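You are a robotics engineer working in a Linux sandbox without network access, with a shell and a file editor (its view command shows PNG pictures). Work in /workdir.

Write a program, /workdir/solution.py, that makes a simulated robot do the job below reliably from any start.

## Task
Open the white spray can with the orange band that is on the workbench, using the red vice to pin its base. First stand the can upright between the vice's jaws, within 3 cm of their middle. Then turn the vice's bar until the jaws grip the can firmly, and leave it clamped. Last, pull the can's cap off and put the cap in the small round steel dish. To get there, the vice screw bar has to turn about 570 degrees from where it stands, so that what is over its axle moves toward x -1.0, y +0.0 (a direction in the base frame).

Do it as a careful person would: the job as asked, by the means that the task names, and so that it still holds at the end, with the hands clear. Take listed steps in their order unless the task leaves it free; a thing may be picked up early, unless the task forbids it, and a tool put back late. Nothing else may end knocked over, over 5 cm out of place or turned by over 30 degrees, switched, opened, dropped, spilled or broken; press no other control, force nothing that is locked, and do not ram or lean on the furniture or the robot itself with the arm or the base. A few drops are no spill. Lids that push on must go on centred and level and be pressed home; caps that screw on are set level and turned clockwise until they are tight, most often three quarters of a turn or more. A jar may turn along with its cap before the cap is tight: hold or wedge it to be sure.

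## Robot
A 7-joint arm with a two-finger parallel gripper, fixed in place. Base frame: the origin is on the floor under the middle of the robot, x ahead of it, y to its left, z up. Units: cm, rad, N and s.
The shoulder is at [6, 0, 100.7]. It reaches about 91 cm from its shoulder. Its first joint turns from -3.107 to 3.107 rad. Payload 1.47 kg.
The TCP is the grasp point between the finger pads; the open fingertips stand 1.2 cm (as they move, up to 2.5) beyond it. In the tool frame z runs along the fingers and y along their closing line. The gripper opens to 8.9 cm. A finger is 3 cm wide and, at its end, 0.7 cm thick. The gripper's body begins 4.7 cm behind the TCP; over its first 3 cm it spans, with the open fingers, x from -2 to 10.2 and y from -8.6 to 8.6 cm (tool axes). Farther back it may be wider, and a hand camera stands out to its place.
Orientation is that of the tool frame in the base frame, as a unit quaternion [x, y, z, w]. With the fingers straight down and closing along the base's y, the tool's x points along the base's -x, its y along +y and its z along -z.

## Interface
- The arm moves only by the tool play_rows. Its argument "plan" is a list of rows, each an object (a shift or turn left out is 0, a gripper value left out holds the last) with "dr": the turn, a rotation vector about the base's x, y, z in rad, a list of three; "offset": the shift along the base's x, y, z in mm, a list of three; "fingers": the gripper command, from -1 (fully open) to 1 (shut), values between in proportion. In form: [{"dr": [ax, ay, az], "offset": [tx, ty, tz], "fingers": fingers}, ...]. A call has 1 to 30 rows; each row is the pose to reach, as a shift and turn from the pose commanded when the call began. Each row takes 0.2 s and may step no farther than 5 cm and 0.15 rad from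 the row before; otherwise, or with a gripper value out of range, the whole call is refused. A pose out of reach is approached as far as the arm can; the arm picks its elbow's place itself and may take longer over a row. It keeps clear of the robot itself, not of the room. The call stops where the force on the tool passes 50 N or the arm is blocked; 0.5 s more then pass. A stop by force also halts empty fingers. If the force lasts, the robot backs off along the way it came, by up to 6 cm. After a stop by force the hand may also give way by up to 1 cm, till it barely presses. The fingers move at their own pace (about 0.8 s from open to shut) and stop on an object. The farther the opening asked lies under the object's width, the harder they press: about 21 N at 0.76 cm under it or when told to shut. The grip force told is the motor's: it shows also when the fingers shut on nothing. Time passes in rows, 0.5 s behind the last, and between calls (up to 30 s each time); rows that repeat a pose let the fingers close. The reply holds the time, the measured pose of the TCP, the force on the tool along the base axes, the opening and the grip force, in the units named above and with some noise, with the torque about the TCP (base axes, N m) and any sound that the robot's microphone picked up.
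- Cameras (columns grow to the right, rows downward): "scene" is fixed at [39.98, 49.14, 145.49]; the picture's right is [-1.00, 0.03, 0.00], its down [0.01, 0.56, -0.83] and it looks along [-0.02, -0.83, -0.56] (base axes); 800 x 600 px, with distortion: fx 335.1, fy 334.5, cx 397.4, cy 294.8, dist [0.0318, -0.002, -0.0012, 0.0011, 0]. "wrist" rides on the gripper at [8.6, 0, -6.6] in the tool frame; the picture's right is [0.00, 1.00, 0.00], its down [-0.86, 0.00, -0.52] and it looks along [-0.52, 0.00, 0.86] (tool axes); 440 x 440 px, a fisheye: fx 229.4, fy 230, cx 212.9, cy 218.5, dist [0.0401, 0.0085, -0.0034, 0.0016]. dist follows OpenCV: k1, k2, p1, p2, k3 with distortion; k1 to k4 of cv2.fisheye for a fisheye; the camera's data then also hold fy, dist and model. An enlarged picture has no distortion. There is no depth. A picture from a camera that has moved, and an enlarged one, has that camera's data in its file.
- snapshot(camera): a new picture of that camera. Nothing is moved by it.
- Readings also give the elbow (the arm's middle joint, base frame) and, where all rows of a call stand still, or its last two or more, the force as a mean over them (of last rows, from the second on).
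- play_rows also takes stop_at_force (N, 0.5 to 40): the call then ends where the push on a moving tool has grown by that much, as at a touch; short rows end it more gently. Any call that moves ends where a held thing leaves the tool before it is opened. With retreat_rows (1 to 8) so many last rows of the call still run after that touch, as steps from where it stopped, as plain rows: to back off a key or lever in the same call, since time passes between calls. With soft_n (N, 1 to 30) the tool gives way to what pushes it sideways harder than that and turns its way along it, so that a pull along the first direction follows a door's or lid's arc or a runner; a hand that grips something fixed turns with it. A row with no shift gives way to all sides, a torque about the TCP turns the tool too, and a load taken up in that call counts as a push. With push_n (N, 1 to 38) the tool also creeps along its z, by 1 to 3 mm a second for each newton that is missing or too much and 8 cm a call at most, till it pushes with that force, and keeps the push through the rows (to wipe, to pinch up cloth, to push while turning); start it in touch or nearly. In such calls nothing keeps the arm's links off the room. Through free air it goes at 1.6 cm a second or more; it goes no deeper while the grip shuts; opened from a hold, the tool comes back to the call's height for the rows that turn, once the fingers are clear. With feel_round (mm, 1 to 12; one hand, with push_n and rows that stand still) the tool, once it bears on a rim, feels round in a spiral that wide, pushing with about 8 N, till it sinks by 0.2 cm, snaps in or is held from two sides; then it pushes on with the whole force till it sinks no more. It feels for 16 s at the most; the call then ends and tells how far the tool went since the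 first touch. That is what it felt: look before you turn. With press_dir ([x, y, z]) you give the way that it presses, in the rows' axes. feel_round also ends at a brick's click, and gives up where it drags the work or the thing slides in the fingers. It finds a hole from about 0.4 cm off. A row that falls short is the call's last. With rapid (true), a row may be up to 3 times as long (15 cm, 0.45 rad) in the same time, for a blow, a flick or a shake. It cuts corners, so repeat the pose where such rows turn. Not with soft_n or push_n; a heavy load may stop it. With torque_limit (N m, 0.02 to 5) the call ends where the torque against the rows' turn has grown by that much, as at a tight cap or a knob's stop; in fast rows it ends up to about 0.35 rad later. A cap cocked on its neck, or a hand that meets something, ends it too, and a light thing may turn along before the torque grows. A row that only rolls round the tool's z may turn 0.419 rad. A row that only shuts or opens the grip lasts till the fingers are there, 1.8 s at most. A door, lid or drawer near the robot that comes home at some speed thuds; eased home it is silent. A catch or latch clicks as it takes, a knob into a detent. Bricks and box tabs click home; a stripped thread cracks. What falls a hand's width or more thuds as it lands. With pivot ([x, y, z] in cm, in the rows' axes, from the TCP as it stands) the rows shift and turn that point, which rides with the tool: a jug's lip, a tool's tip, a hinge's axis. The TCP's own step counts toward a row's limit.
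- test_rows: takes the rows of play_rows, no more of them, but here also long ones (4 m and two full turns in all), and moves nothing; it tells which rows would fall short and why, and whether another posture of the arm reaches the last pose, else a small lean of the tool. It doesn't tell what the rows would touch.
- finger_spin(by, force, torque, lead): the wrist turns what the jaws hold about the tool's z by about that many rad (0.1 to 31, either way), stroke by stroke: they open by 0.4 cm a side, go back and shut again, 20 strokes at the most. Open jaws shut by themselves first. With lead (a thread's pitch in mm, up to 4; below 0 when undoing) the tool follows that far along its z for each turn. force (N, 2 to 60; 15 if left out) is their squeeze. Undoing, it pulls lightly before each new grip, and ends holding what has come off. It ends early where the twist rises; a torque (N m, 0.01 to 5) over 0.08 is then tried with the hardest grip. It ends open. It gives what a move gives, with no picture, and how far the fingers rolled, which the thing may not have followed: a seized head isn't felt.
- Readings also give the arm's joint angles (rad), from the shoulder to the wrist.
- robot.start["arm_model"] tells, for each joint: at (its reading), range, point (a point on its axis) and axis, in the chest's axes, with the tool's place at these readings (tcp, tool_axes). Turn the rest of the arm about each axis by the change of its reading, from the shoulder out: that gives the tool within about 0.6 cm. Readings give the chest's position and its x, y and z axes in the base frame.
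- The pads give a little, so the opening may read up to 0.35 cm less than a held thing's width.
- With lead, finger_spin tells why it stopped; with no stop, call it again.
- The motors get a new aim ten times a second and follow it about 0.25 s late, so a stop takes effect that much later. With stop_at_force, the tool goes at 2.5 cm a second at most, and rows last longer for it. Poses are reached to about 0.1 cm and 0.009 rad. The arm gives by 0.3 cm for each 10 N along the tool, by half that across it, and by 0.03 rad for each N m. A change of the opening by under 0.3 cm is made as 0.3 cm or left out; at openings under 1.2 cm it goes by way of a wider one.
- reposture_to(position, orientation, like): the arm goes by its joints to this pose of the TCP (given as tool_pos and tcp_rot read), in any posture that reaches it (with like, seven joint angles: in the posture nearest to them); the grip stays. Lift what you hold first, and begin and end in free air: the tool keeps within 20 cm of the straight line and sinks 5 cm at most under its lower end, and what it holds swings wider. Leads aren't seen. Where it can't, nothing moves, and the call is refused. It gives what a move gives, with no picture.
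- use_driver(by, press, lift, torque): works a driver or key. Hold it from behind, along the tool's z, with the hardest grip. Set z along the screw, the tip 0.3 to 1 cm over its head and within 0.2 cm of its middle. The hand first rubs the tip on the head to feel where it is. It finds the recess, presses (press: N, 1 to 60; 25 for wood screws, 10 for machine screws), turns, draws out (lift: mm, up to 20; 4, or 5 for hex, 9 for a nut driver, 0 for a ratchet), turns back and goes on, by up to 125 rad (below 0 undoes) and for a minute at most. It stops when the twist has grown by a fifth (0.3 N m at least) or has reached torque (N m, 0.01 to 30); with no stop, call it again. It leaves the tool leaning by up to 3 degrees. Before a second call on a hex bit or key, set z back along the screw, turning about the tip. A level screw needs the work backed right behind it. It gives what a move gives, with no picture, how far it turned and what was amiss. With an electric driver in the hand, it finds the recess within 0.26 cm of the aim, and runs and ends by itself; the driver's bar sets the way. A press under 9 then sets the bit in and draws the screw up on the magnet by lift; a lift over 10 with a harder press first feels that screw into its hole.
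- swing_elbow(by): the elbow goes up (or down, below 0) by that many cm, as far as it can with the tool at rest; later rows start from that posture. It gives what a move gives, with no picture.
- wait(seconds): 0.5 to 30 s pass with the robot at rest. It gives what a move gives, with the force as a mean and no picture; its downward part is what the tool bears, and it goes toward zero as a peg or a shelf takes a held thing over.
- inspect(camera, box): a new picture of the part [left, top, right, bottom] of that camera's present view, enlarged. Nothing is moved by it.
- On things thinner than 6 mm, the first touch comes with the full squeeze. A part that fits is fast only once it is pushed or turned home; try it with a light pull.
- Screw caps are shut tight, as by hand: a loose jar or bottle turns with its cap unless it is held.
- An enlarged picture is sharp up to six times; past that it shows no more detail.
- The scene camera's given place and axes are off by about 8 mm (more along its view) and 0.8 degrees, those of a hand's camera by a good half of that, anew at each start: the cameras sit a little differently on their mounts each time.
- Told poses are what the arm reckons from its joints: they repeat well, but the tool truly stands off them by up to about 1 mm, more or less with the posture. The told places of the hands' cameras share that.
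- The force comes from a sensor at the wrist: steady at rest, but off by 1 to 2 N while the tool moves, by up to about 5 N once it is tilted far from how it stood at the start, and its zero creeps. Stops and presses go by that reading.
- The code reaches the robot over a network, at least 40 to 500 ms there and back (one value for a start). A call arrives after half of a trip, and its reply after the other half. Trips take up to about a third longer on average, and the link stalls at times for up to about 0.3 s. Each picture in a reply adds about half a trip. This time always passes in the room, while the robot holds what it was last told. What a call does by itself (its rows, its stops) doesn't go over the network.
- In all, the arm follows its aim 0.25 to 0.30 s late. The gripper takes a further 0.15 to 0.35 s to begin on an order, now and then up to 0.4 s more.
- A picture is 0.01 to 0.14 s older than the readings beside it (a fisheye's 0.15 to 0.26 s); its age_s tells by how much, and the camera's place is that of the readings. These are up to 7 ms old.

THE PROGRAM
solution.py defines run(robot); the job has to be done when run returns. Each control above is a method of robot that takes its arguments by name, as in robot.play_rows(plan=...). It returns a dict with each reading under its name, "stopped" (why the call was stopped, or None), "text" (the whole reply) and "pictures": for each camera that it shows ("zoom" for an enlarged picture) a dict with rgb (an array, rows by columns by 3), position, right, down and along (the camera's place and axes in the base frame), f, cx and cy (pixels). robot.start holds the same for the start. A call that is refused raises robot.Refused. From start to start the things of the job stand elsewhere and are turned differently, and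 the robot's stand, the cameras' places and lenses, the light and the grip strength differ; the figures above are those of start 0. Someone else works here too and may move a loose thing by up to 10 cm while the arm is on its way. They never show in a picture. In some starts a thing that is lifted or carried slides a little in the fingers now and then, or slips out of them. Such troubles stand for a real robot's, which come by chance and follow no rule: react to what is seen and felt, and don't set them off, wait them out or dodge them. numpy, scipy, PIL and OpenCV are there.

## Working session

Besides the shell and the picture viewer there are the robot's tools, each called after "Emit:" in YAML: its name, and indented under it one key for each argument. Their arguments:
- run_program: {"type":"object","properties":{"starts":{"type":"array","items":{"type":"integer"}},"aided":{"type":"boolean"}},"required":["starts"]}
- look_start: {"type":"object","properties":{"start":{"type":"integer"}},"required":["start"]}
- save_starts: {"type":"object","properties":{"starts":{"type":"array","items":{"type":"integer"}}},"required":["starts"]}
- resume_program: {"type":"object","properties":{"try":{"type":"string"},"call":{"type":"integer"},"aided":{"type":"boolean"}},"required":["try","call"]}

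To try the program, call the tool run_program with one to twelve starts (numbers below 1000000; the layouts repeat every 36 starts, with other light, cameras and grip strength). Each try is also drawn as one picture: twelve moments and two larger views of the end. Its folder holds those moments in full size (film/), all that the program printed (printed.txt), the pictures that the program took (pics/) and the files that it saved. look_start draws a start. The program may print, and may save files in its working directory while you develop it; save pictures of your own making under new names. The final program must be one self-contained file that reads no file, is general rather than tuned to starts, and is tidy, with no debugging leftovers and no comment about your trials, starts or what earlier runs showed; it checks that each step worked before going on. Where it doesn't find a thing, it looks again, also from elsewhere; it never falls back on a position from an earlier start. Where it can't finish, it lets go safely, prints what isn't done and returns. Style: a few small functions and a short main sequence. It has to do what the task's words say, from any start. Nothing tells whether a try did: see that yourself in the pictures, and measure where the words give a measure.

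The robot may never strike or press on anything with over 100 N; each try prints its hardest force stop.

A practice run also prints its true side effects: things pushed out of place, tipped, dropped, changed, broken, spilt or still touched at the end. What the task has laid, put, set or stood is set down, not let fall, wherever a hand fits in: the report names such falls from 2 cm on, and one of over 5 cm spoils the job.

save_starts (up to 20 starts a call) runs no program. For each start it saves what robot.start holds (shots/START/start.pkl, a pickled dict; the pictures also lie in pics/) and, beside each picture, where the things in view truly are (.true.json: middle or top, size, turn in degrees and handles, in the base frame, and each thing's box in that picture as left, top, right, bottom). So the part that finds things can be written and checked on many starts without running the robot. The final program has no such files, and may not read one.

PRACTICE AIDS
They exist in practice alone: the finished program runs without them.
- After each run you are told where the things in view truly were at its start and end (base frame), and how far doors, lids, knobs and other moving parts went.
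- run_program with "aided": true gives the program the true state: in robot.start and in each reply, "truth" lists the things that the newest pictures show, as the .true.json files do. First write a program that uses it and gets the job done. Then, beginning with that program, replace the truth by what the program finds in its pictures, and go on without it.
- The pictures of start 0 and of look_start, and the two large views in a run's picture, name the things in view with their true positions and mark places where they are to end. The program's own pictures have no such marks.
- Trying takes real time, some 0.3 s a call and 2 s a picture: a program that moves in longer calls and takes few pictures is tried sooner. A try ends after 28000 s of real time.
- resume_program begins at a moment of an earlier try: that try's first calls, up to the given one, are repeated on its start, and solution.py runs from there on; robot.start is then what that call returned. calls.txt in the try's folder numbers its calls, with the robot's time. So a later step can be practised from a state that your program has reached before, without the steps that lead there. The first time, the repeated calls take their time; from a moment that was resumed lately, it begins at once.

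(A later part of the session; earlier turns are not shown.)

View /workdir/my/m_scene1.png

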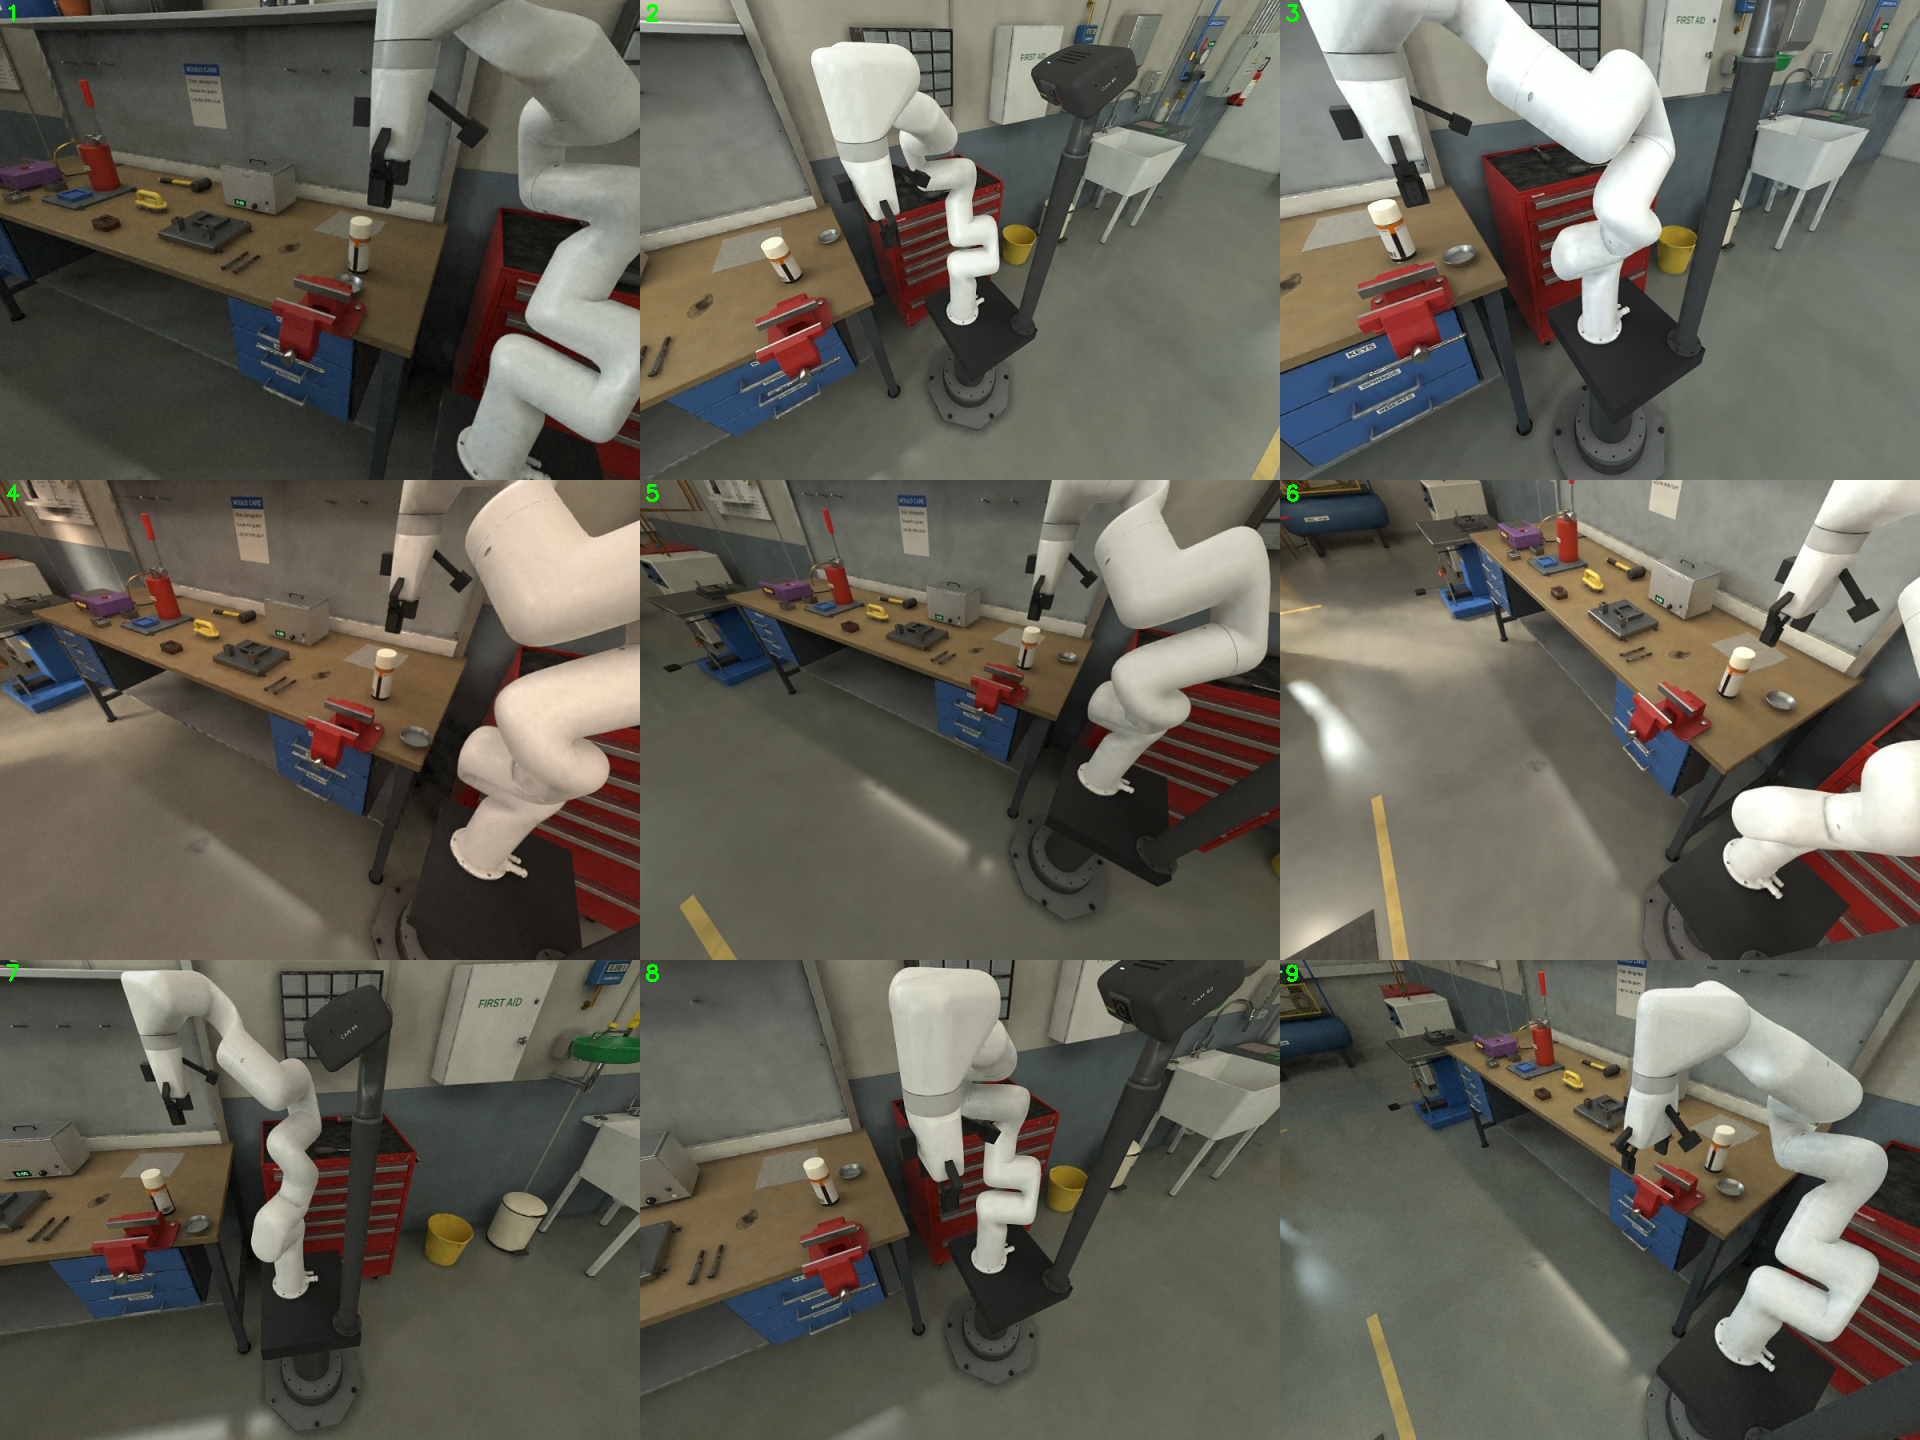

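View /workdir/my/m_wrist1.png

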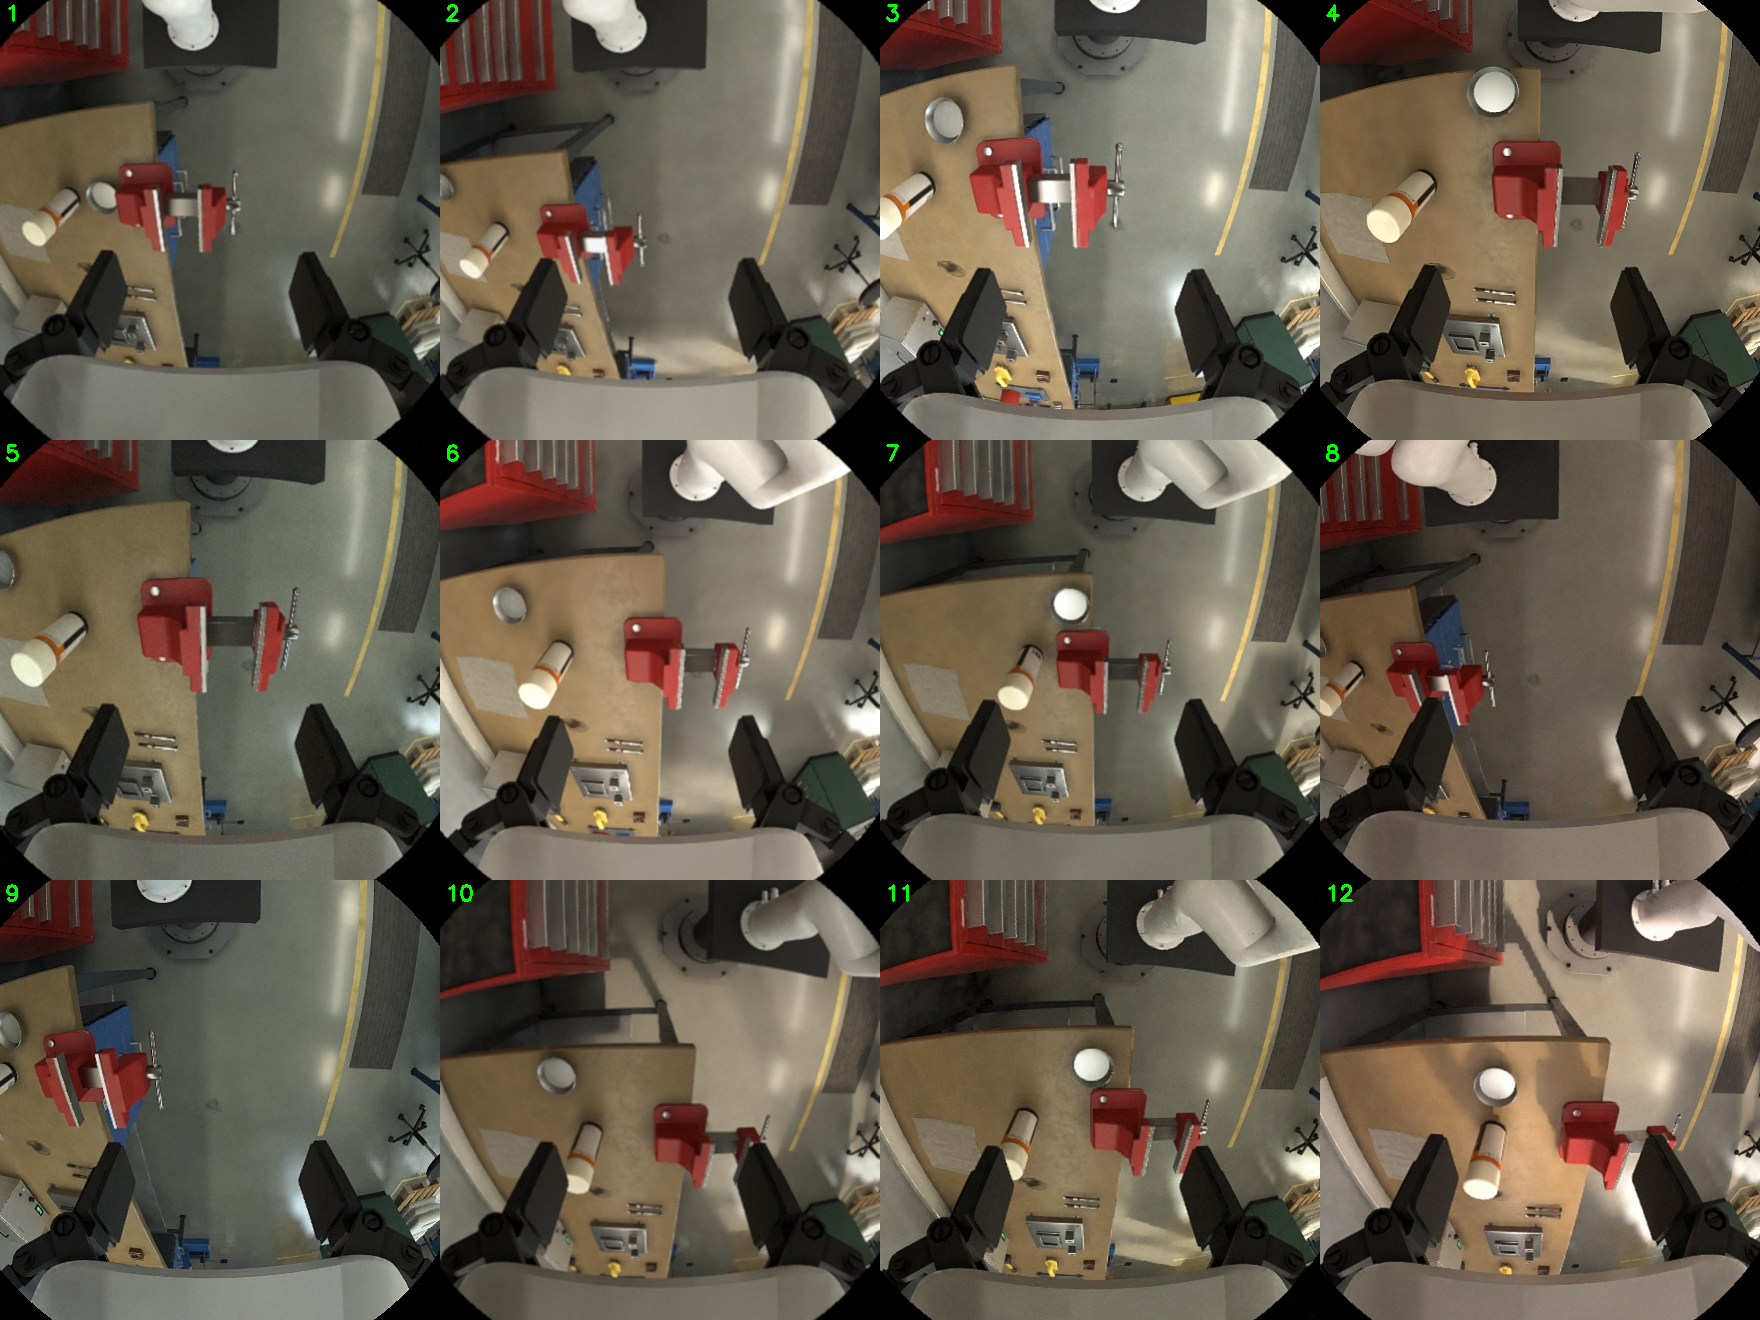

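```bash
cd /workdir; cat > lib0.py <<'EOF'
import pickle
import numpy as np
from scipy.spatial.transform import Rotation as Rot

DOWN = Rot.from_quat([0, 1, 0, 0])
def yaw(a): return Rot.from_rotvec([0, 0, a]) * DOWN
def frame(z, x):
    z = np.array(z, float); z /= np.linalg.norm(z); x = np.array(x, float); x -= z * (x @ z); x /= np.linalg.norm(x)
    return Rot.from_matrix(np.column_stack([x, np.cross(z, x), z]))

class Arm:
    def __init__(s, robot):
        s.r = robot; s.last = robot.start; s.shots = []
    @property
    def pos(s): return np.array(s.last['tool_pos'], float)
    @property
    def rot(s): return Rot.from_quat(s.last['tcp_rot'])
    def show(s, tag=''):
        l = s.last
        print(tag, 't', l['t'], 'p', l['tool_pos'], 'q', l['tcp_rot'], 'F', l['wrist_force'], 'T', l['ft_torque'], 'w', l['grip_width'], l['grip_force'], 'J', l['joint angles'], 'stop', l['stopped'])
    def play(s, plan, **kw):
        s.last = s.r.play_rows(plan=plan, **kw); return s.last
    def move(s, pos=None, rot=None, step=3.0, turn=0.12, fingers=None, **kw):
        for _ in range(6):
            d = np.zeros(3) if pos is None else np.array(pos, float) - s.pos
            w = np.zeros(3) if rot is None else (rot * s.rot.inv()).as_rotvec()
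            n = max(1, int(np.ceil(max(np.linalg.norm(d) / step, np.linalg.norm(w) / turn))))
            plan = [dict(offset=(d * 10 * k / n).tolist(), dr=(w * k / n).tolist()) for k in range(1, min(n, 30) + 1)]
            if fingers is not None:
                for p in plan: p['fingers'] = fingers
            s.play(plan, **kw)
            if n <= 30 or s.last['stopped']: break
        return s.last
    def grip(s, f):
        return s.play([dict(fingers=f)])
    def snap(s, cam='wrist', tag=''):
        r = s.r.snapshot(camera=cam)
        p = dict(r['pictures'][cam]); p['tool_pos'] = r.get('tool_pos', s.last['tool_pos']); p['tcp_rot'] = r.get('tcp_rot', s.last['tcp_rot']); p['tag'] = tag; p['cam'] = cam; p['truth'] = r.get('truth')
        s.shots.append(p); return r
    def zoom(s, cam, box, tag=''):
        r = s.r.inspect(camera=cam, box=[int(b) for b in box])
        p = dict(r['pictures']['zoom']); p['tool_pos'] = r.get('tool_pos', s.last['tool_pos']); p['tcp_rot'] = r.get('tcp_rot', s.last['tcp_rot']); p['tag'] = tag; p['cam'] = cam + 'zoom'; p['box'] = box; p['truth'] = r.get('truth')
        s.shots.append(p); return r
    def save(s):
        pickle.dump(s.shots, open('shots.pkl', 'wb'))
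def truth(r):
    t = r['truth']
    if isinstance(t, dict): t = t.get('things', t)
    return {x['name']: x for x in t}
EOF
cat lib0.py > solution.py; cat >> solution.py <<'EOF'

def run(robot):
    a = Arm(robot)
    print(robot.start['truth'])
    try:
        r = a.zoom('scene', [285, 290, 405, 410], 'scene vice')
        print(r.keys()); print(r['text']); print({k: (v if k != 'rgb' else v.shape) for k, v in r['pictures']['zoom'].items()})
        a.zoom('scene', [325, 225, 435, 335], 'scene can')
        r = a.move([48, -6.4, 112], DOWN); a.show('over vice')
        print(r.keys(), r['pictures'].keys()); print(r['text'])
        r = a.snap(tag='over vice'); print(r.keys()); print(r['text'])
        r = a.zoom('wrist', [90, 90, 350, 350], 'over vice')
        print({k: (v if k != 'rgb' else v.shape) for k, v in r['pictures']['zoom'].items()})
        a.move([32, -4, 103], Rot.from_rotvec([0, -0.6, 0]) * DOWN); a.show('side')
        a.snap(tag='side'); a.zoom('wrist', [70, 70, 370, 370], 'side')
        a.move([44, 20, 110], DOWN); a.show()
        a.move([52, 20, 92.6], frame([0, -1, 0], [-1, 0, 0])); a.show('front')
        a.snap(tag='front'); a.zoom('wrist', [90, 60, 350, 320], 'front'); a.snap('scene', 'front')
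        a.move([52, 20, 92.6], frame([0, -1, 0], [0, 0, 1])); a.show('front2')
        a.snap(tag='front2'); a.zoom('wrist', [90, 60, 350, 320], 'front2')
    finally:
        a.save()
EOF
```

```text
(no output)
```

Emit:
run_program:
  starts: [0]
  aided: true

```text
start 0: the program ran to its end; ended at 17 s after 16 calls; force stops 0; side effects: none; picture: runs/003_start0/film.png
truly, at the start (base frame, cm): brake cleaner can middle [51.4, -34.4, 96.1], turned -91.0 degrees; vice jaw middle [52.0, -2.8, 95.0], slid to 7.2 (shut 0.0, open 8.0); vice screw bar middle [52.0, 4.7, 92.6], turned to 4320.0 degrees (shut 0.0, open 200.0); sample dish middle [35.4, -23.4, 89.1], turned -68.0 degrees; lid middle [51.4, -34.4, 103.3], turned -91.0 degrees
truly, at the end (base frame, cm): brake cleaner can middle [51.4, -34.4, 96.1], turned -91.0 degrees; vice jaw middle [52.0, -2.8, 95.0], slid to 7.2 (shut 0.0, open 8.0); vice screw bar middle [52.0, 4.7, 92.6], turned to 4320.0 degrees (shut 0.0, open 200.0); sample dish middle [35.4, -23.4, 89.1], turned -68.0 degrees
truly, parts that move: vice jaw slides from 0 (shut) to 80 (open) mm: 72 at the start, 72 to 72 on the way, 72 at the end; vice screw bar turns from 0 (shut) to 200 (open) degrees: 4320 at the start, 4320 to 4320 on the way, 4320 at the end
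], 'yaw': -68.0, 'tilt': 0, 'foot_top_z': [88.0, 90.3]}, {'name': 'lid', 'centre': [51.4, -34.4, 103.3], 'size': [6.6, 6.6, 4.6], 'yaw': -91.0, 'tilt': 0, 'foot_top_z': [101.0, 105.6]}]
dict_keys(['stopped', 'text', '5.02 times; it has an f, cx and cy of its own', 'truth', 'pictures'])
5.02 times; it has an f, cx and cy of its own
{'position': array([ 39.98,  49.14, 145.49]), 'right': array([-0.9997,  0.0259,  0.    ]), 'down': array([ 0.0146,  0.5638, -0.8258]), 'along': array([-0.0214, -0.8255, -0.564 ]), 'f': 1680.7, 'cx': 661.9, 'cy': 24.0, 'age_s': 0.119, 'rgb': (602, 800, 3)}
over vice t 3.6 p [48.04, -6.42, 112.0] q [0.001, 1.0, 0.0, -0.001] F [-0.1, -0.5, 0.0] T [0.06, 0.01, 0.0] w 8.88 0.1 J [-0.84, -0.204, 0.602, 1.777, 0.113, 1.534, 2.89] stop None
dict_keys(['stopped', 'text', 't', 'tool_pos', 'tcp_rot', 'wrist_force', 'ft_torque', 'grip_width', 'grip_force', 'joint angles', 'elbow', "joints allow a turn about the tool's z of", 'chest position', 'chest axes', 'truth', 'pictures']) dict_keys([])
t: 3.6
tool_pos: [48.04, -6.42, 112.0]
tcp_rot: [0.001, 1.0, 0.0, -0.001]
wrist_force: [-0.1, -0.5, 0.0]
ft_torque: [0.06, 0.01, 0.0]
grip_width: 8.88
grip_force: 0.1
joint angles: [-0.84, -0.204, 0.602, 1.777, 0.113, 1.534, 2.89]
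elbow: [7.11, 3.31, 130.31]
joints allow a turn about the tool's z of: [0.175, -5.934]
chest position: [-0.01, -0.0, 100.71]
chest axes: [[1.0, 0.0, 0.0], [0.0, 1.0, 0.0], [0.0, 0.0, 1.0]]
dict_keys(['stopped', 'text', 'taken', 'truth', 'pictures'])
taken
{'position': array([ 39.37,  -6.43, 118.63]), 'right': array([ 2.e-04,  1.e+00, -7.e-04]), 'down': array([8.571e-01, 3.000e-04, 5.150e-01]), 'along': array([ 5.150e-01, -6.000e-04, -8.571e-01]), 'f': 311.1, 'cx': 205.0, 'cy': 216.6, 'age_s': 0.209, 'rgb': (440, 440, 3)}
side t 6.7 p [31.96, -4.01, 102.93] q [-0.001, 0.954, 0.0, 0.3] F [0.7, -0.3, 0.4] T [0.05, 0.15, 0.04] w 8.88 0.1 J [-1.218, -1.616, 0.417, 2.866, 0.972, 1.564, 2.115] stop None
 t 9.5 p [44.01, 20.03, 110.11] q [0.0, 1.0, -0.003, -0.003] F [-0.1, -0.7, -0.1] T [0.09, -0.01, 0.0] w 8.88 0.2 J [-1.475, -1.147, 0.962, 1.719, 0.988, 2.047, 2.808] stop None
front t 12.9 p [52.01, 20.06, 92.5] q [0.0, 0.71, -0.704, -0.001] F [-0.7, -0.5, -0.1] T [-0.04, -0.05, 0.22] w 8.88 0.1 J [-1.695, -1.974, 1.246, 1.206, 0.457, 1.913, 3.0] stop None
front2 t 16.6 p [51.99, 19.96, 92.57] q [0.5, -0.5, 0.5, 0.5] F [-0.8, -0.5, 0.3] T [-0.02, -0.06, 0.25] w 8.88 0.1 J [-1.648, -1.632, 1.689, 1.239, 0.054, 1.815, 1.705] stop None
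```

```bash
cd /workdir; ls runs/003_start0 runs/003_start0/pics; cat runs/003_start0/calls.txt | cut -c1-200; cat > mont.py <<'EOF'
import sys, pickle, numpy as np, cv2
def mont(ims, cols, name, size=None, labels=None):
    out=[]
    for i,im in enumerate(ims):
        im=cv2.cvtColor(np.ascontiguousarray(im),cv2.COLOR_RGB2BGR)
        if size:
            s=min(size[0]/im.shape[1],size[1]/im.shape[0]); im=cv2.resize(im,None,fx=s,fy=s,interpolation=cv2.INTER_CUBIC if s>1 else cv2.INTER_AREA)
            c=np.zeros((size[1],size[0],3),np.uint8); c[:im.shape[0],:im.shape[1]]=im[:size[1],:size[0]]; im=c
        if labels: cv2.putText(im,str(labels[i]),(5,18),0,0.55,(0,255,0),2)
        out.append(im)
    while len(out)%cols: out.append(np.zeros_like(out[0]))
    cv2.imwrite(name,np.vstack([np.hstack(out[i:i+cols]) for i in range(0,len(out),cols)]))
if __name__=='__main__':
    sh=pickle.load(open(sys.argv[1]+'/shots.pkl','rb'))
    cols=int(sys.argv[2]); sz=int(sys.argv[3])
    idx=[int(x) for x in sys.argv[4:]] or range(len(sh))
    mont([sh[i]['rgb'] for i in idx],cols,'my/m.png',(sz,sz),[f"{i} {sh[i]['tag']}" for i in idx])
EOF
python3 mont.py runs/003_start0 3 600 0 1 3 5 7 8 10 2 4
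```

```text
runs/003_start0:
calls.txt
film
film.png
pics
printed.txt
shots.pkl
solution.py

runs/003_start0/pics:
000_scene.json
000_scene.png
000_wrist.json
000_wrist.png
001_zoom.json
001_zoom.png
002_zoom.json
002_zoom.png
004_wrist.json
004_wrist.png
005_zoom.json
005_zoom.png
008_wrist.json
008_wrist.png
009_zoom.json
009_zoom.png
013_wrist.json
013_wrist.png
014_zoom.json
014_zoom.png
015_scene.json
015_scene.png
017_wrist.json
017_wrist.png
018_zoom.json
018_zoom.png
1 0.1 s inspect
2 0.2 s inspect
3 3.6 s play_rows
4 3.6 s snapshot
5 3.7 s inspect
6 6.7 s play_rows
7 6.8 s snapshot
8 6.9 s inspect
9 9.5 s play_rows
10 12.9 s play_rows
11 12.9 s snapshot
12 13.0 s inspect
13 13.1 s snapshot
14 16.6 s play_rows
15 16.6 s snapshot
16 16.7 s inspect
```

View /workdir/my/m.png

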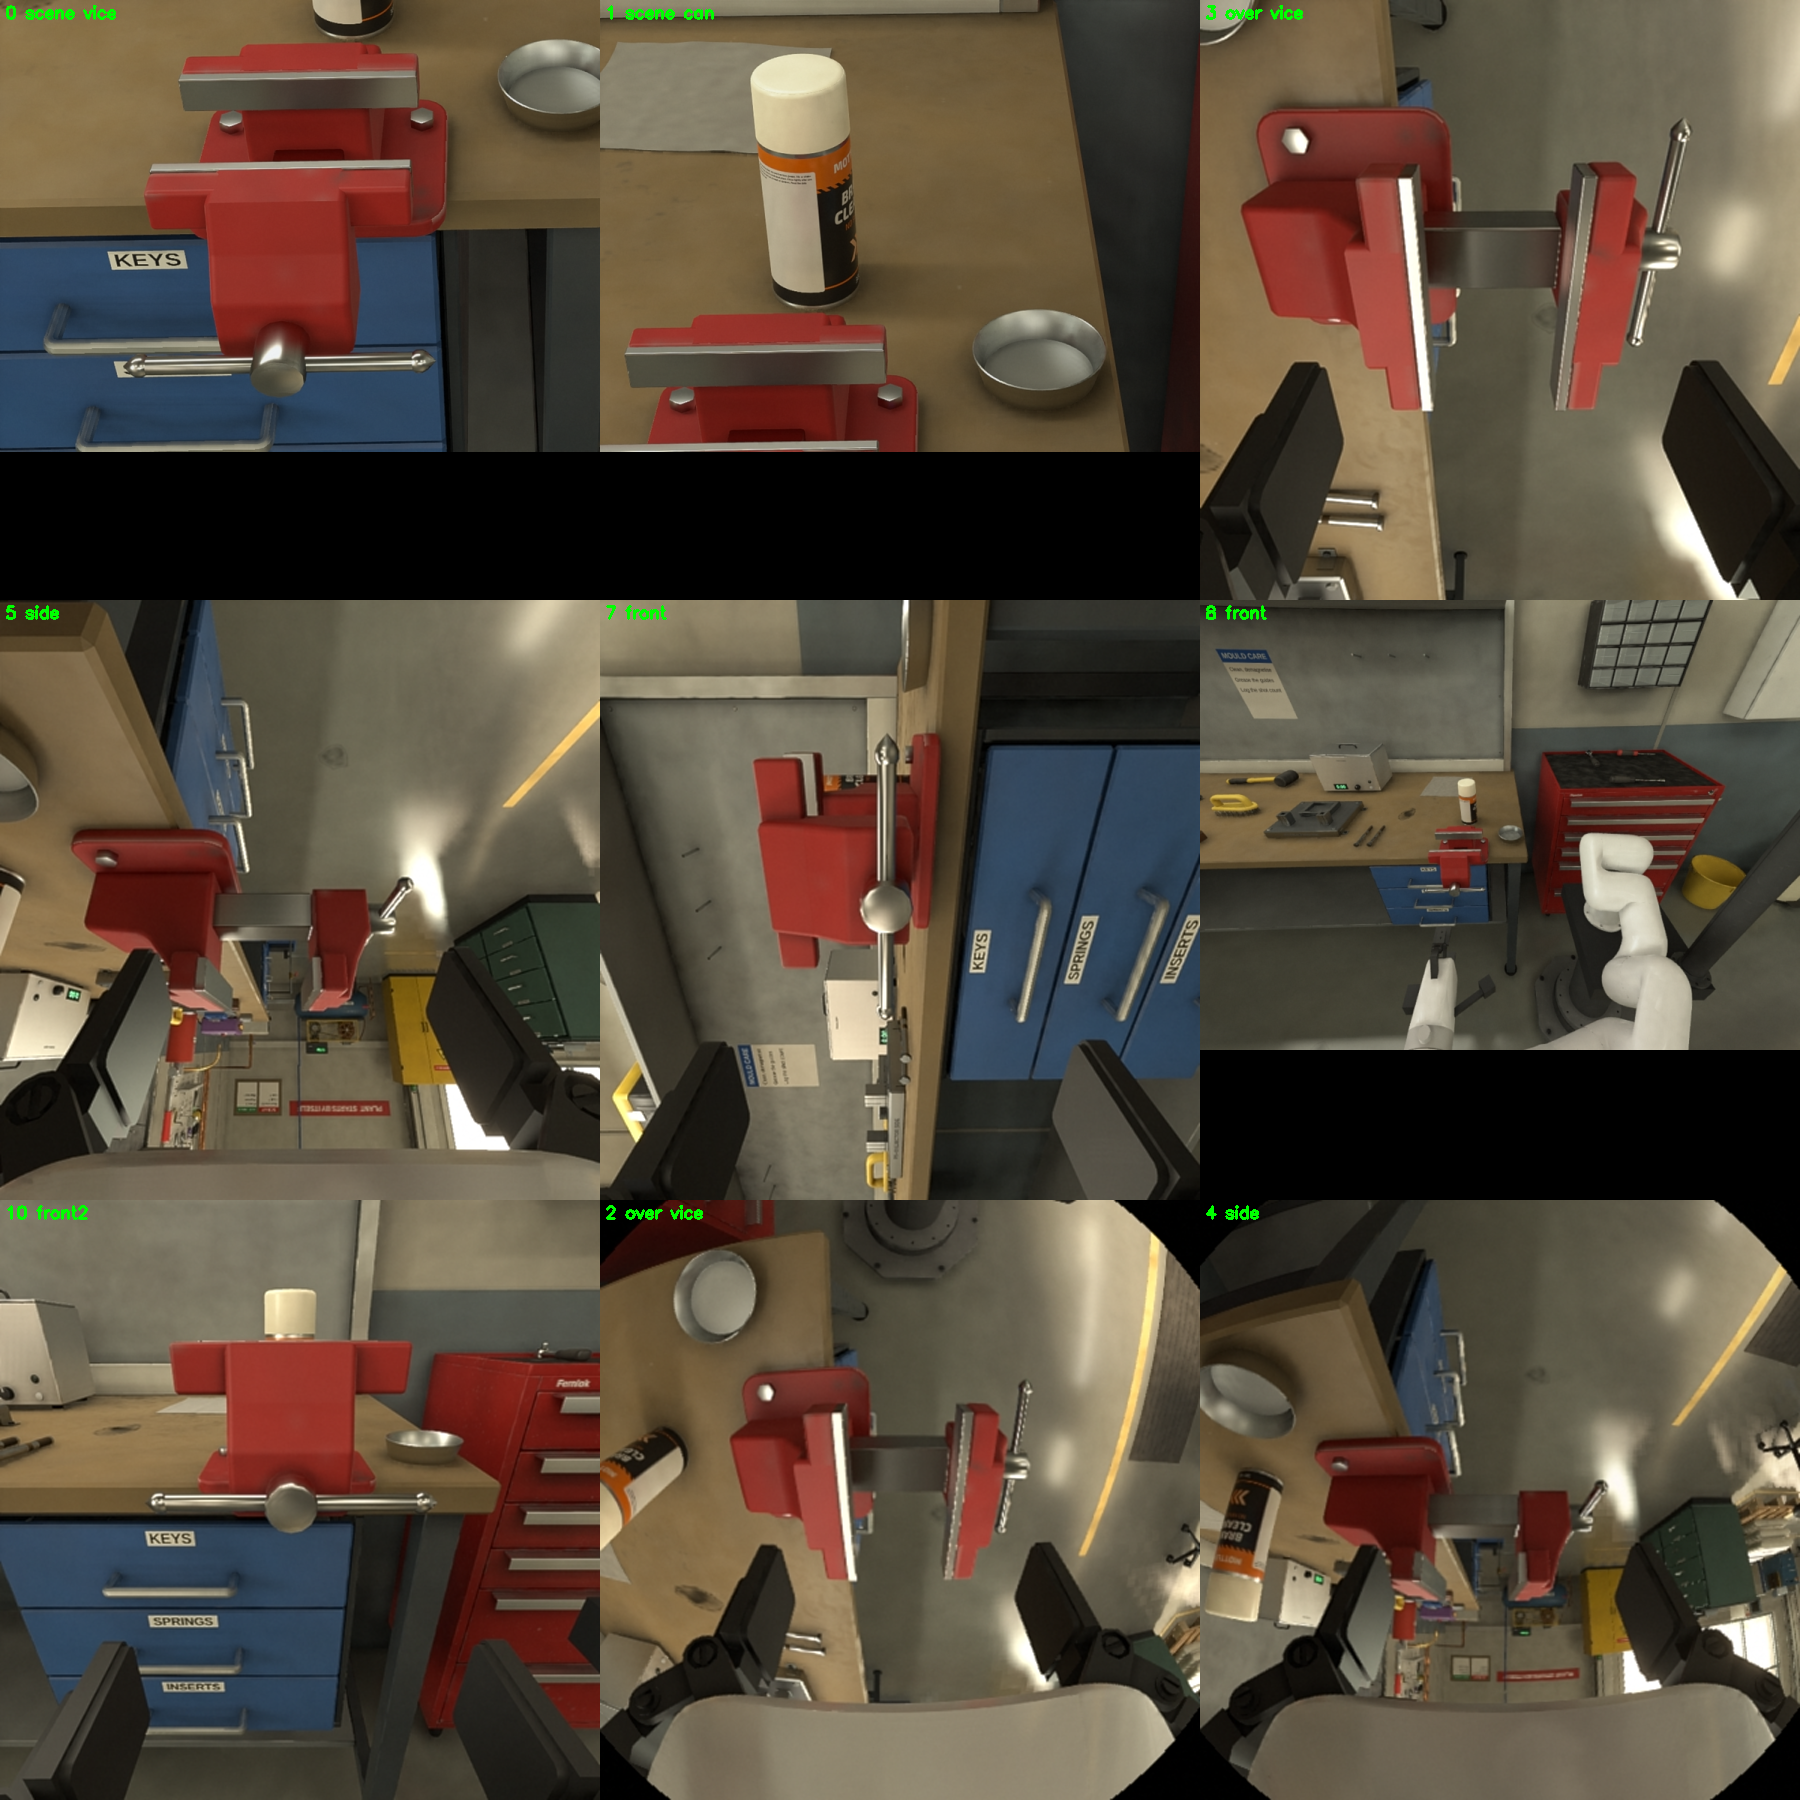

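```bash
cd /workdir; cat lib0.py > solution.py; cat >> solution.py <<'EOF'

def front(phi):
    # phi: roll about tool z (-y); 0: tool x = +x
    return Rot.from_rotvec([0, -phi, 0]) * frame([0, -1, 0], [1, 0, 0])

def tr(a, tag, box=(285, 250, 425, 410)):
    t = truth(a.zoom('scene', box, tag))
    print(tag, {k: (v['centre'], v.get('now'), v.get('tilt')) for k, v in t.items()})

def run(robot):
    a = Arm(robot)
    T = truth(robot.start)
    can = np.array(T['brake cleaner can']['centre']); hub = np.array(T['vice screw bar']['handles'][0]); dish = np.array(T['sample dish']['centre'])
    mid = np.array([hub[0], hub[1] - 11.3, 94.5])
    try:
        a.last = robot.reposture_to(position=[can[0], can[1], 120], orientation=yaw(np.pi).as_quat().tolist(), like=[-0.6, 0.1, 0, 1.3, 0, 1.2, -0.6]); a.show('re')
        a.move([can[0], can[1], 109], yaw(np.pi)); a.show()
        a.snap(tag='over can')
        a.move([can[0], can[1], 101.6], yaw(np.pi), stop_at_force=5); a.show('down')
        a.grip(1); a.show('grip')
        a.snap(tag='grip'); tr(a, 'grip', [300, 190, 420, 310])
        a.move([can[0], can[1], 116.5], yaw(np.pi), step=1.5); a.show('lift')
        a.last = robot.wait(seconds=0.5); a.show('wait')
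        a.move([mid[0], mid[1], 116.5], yaw(np.pi), step=1.5); a.show('over')
        a.snap(tag='over'); tr(a, 'over', [270, 220, 430, 400])
        a.move([mid[0], mid[1], 107.1], yaw(np.pi), step=0.5, stop_at_force=5); a.show('set'); print(a.last['text'])
        a.last = robot.wait(seconds=0.5); a.show('wait')
        a.grip(-1); a.show('open')
        a.move([mid[0], mid[1], 118], yaw(np.pi)); a.show('up')
        tr(a, 'stood')
        a.move([mid[0], hub[1] + 12, 118], yaw(np.pi)); a.show('out')
        a.move(hub + [0, 10, 0], front(0)); a.show('front')
        ph = np.radians(-140)
        a.move(hub + [0, 4, 0], front(ph)); a.show('front')
        a.move(hub + [0, 0.3, 0], front(ph), stop_at_force=5); a.show('in')
        tr(a, 'in')
        for k in range(1, 15):
            ph = np.radians(-140 + 20 * k)
            a.move(hub + [0, 0.3 - max(0, 20 * k - 25) / 600, 0], front(ph), torque_limit=2.0); a.show(f'turn {20*k}')
            if k in (3, 14): tr(a, 'turn')
        a.move(hub + [0, 4, 0], front(ph)); a.show('out')
        for ph in np.radians([40, -60]):
            a.move(hub + [0, 4, 0], front(ph)); a.show('back')
        a.move(hub + [0, -0.1, 0], front(ph), stop_at_force=5); a.show('in')
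        for k in range(1, 11):
            ph = np.radians(-60 + 20 * k)
            a.move(hub + [0, 0.3 - (260 + 20 * k - 25) / 600, 0], front(ph), torque_limit=2.0); a.show(f'turn {260+20*k}')
            if k in (5, 10) or a.last['stopped']: tr(a, 'turn')
            if a.last['stopped']: break
    finally:
        a.save()
EOF
```

```text
(no output)
```

Emit:
run_program:
  starts: [0]
  aided: true

```text
start 0: the program crashed; ended at 0 s after 1 calls; force stops 0; side effects: none; picture: runs/004_start0/film.png
truly, at the start (base frame, cm): brake cleaner can middle [51.4, -34.4, 96.1], turned -91.0 degrees; vice jaw middle [52.0, -2.8, 95.0], slid to 7.2 (shut 0.0, open 8.0); vice screw bar middle [52.0, 4.7, 92.6], turned to 4320.0 degrees (shut 0.0, open 200.0); sample dish middle [35.4, -23.4, 89.1], turned -68.0 degrees; lid middle [51.4, -34.4, 103.3], turned -91.0 degrees
truly, at the end (base frame, cm): brake cleaner can middle [51.4, -34.4, 96.1], turned -91.0 degrees; vice jaw middle [52.0, -2.8, 95.0], slid to 7.2 (shut 0.0, open 8.0); vice screw bar middle [52.0, 4.7, 92.6], turned to 4320.0 degrees (shut 0.0, open 200.0); sample dish middle [35.4, -23.4, 89.1], turned -68.0 degrees; lid middle [51.4, -34.4, 103.3], turned -91.0 degrees
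truly, parts that move: vice jaw slides from 0 (shut) to 80 (open) mm: 72 at the start, 72 to 72 on the way, 72 at the end; vice screw bar turns from 0 (shut) to 200 (open) degrees: 4320 at the start, 4320 to 4320 on the way, 4320 at the end
Traceback (most recent call last):
  File "solution.py", line 65, in run
    a.last = robot.reposture_to(position=[can[0], can[1], 120], orientation=yaw(np.pi).as_quat().tolist(), like=[-0.6, 0.1, 0, 1.3, 0, 1.2, -0.6]); a.show('re')
             ~~~~~~~~~~~~~~~~~~^^^^^^^^^^^^^^^^^^^^^^^^^^^^^^^^^^^^^^^^^^^^^^^^^^^^^^^^^^^^^^^^^^^^^^^^^^^^^^^^^^^^^^^^^^^^^^^^^^^^^^^^^^^^^^^^^^^
Refused: it found no way there; nothing moved
```

```bash
cd /workdir; python3 - <<'EOF'
s=open('solution.py').read()
i=s.index("        a.last = robot.reposture_to"); j=s.index("\n",i)
s=s[:i]+"        a.move([40, -25, 125], yaw(np.pi/2)); a.show()\n        a.move([can[0], can[1], 120], yaw(np.pi)); a.show()"+s[j:]
open('solution.py','w').write(s)
EOF
```

```text
(no output)
```

Emit:
run_program:
  starts: [0]
  aided: true

```text
start 0: the program ran to its end; ended at 82 s after 55 calls; force stops 0; side effects: none; picture: runs/005_start0/film.png
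truly, at the start (base frame, cm): brake cleaner can middle [51.4, -34.4, 96.1], turned -91.0 degrees; vice jaw middle [52.0, -2.8, 95.0], slid to 7.2 (shut 0.0, open 8.0); vice screw bar middle [52.0, 4.7, 92.6], turned to 4320.0 degrees (shut 0.0, open 200.0); sample dish middle [35.4, -23.4, 89.1], turned -68.0 degrees; lid middle [51.4, -34.4, 103.3], turned -91.0 degrees
truly, at the end (base frame, cm): brake cleaner can middle [51.0, -32.9, 96.1], turned -99.0 degrees; vice jaw middle [52.0, -3.5, 95.0], slid to 6.48 (shut 0.0, open 8.0); vice screw bar middle [52.0, 4.0, 92.6], turned to 3885.2 degrees (shut 0.0, open 200.0); sample dish middle [35.4, -23.4, 89.1], turned -68.0 degrees; lid middle [51.0, -32.9, 103.3], turned -99.0 degrees; long ejector pin middle [85.2, -25.0, 88.7], turned -5.0 degrees; keys drawer middle [65.0, -34.4, 75.2], slid to 0.0 (shut 0.0, open 40.8)
truly, parts that move: vice jaw slides from 0 (shut) to 80 (open) mm: 72 at the start, 64.8 to 72 on the way, 64.8 at the end; vice screw bar turns from 0 (shut) to 200 (open) degrees: 4320 at the start, 3885.2 to 4320 on the way, 3885.2 at the end; keys drawer slides from 0 (shut) to 408 (open) mm: 0 at the start, 0 to 0 on the way, 0 at the end; springs drawer slides from 0 (shut) to 408 (open) mm: 0 at the start, 0 to 0 on the way, 0 at the end
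0.24, 0.662] F [-1.0, -0.5, 0.9] T [0.08, -0.05, 0.26] w 8.88 0.1 J [1.03, 0.761, -0.518, 1.766, -0.864, 1.731, 0.138] stop None
turn 300 t 72.8 p [52.0, 4.76, 92.59] q [0.695, 0.124, -0.123, 0.697] F [-0.6, -0.4, 0.5] T [0.01, -0.04, 0.25] w 8.88 0.0 J [1.068, 0.782, -0.562, 1.77, -0.848, 1.714, 0.469] stop None
turn 320 t 74.0 p [52.02, 4.75, 92.61] q [0.706, 0.0, -0.002, 0.708] F [-0.9, 0.0, -0.1] T [-0.04, -0.05, 0.25] w 8.88 0.3 J [1.103, 0.799, -0.609, 1.77, -0.822, 1.695, 0.798] stop None
turn 340 t 75.2 p [52.02, 4.63, 92.61] q [0.696, -0.123, 0.122, 0.697] F [-0.7, -0.4, 0.6] T [-0.01, -0.03, 0.27] w 8.88 0.1 J [1.14, 0.817, -0.66, 1.775, -0.794, 1.67, 1.133] stop None
turn 360 t 76.4 p [51.96, 4.64, 92.63] q [0.667, -0.243, 0.243, 0.662] F [-0.5, -0.4, 0.5] T [0.03, -0.04, 0.2] w 8.83 0.0 J [1.201, 0.84, -0.735, 1.791, -0.754, 1.627, 1.457] stop None
turn {'brake cleaner can': ([51.0, -32.9, 96.1], None, 0), 'vice jaw': ([52.0, -3.3, 95.0], 6.64, None), 'vice screw bar': ([52.0, 4.2, 92.6], 3984.7, None), 'sample dish': ([35.4, -23.4, 89.1], None, 0), 'lid': ([51.0, -32.9, 103.3], None, 0), 'long ejector pin': ([85.2, -25.0, 88.7], None, 88), 'keys drawer': ([65.0, -34.4, 75.2], 0.0, None)}
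turn 380 t 77.7 p [52.02, 4.58, 92.6] q [0.611, -0.353, 0.354, 0.614] F [-1.0, -0.2, 2.5] T [0.02, 0.04, 0.27] w 8.88 0.4 J [1.239, 0.878, -0.789, 1.789, -0.721, 1.606, 1.78] stop None
turn 400 t 78.8 p [52.02, 4.66, 92.55] q [0.543, -0.455, 0.453, 0.541] F [-1.0, -0.1, 0.3] T [0.01, -0.07, 0.27] w 8.83 0.0 J [1.281, 0.909, -0.845, 1.792, -0.679, 1.576, 2.098] stop None
turn 420 t 80.0 p [51.97, 4.49, 92.59] q [0.453, -0.542, 0.543, 0.454] F [-0.6, 0.5, -0.1] T [-0.03, -0.04, 0.27] w 8.88 0.1 J [1.326, 0.951, -0.908, 1.805, -0.637, 1.543, 2.421] stop None
turn 440 t 81.2 p [51.98, 4.51, 92.62] q [0.353, -0.612, 0.612, 0.356] F [0.2, -0.9, -1.5] T [0.01, 0.03, 0.24] w 8.83 0.1 J [1.368, 0.998, -0.967, 1.806, -0.585, 1.515, 2.723] stop None
turn 460 t 82.4 p [52.0, 4.5, 92.66] q [0.242, -0.664, 0.665, 0.242] F [-1.5, -0.5, 0.3] T [0.0, -0.04, 0.3] w 8.88 0.3 J [1.452, 1.108, -1.087, 1.822, -0.469, 1.447, 2.988] stop None
turn {'brake cleaner can': ([51.0, -32.9, 96.1], None, 0), 'vice jaw': ([52.0, -3.5, 95.0], 6.48, None), 'vice screw bar': ([52.0, 4.0, 92.6], 3885.2, None), 'sample dish': ([35.4, -23.4, 89.1], None, 0), 'lid': ([51.0, -32.9, 103.3], None, 0), 'long ejector pin': ([85.2, -25.0, 88.7], None, 88), 'keys drawer': ([65.0, -34.4, 75.2], 0.0, None)}
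```

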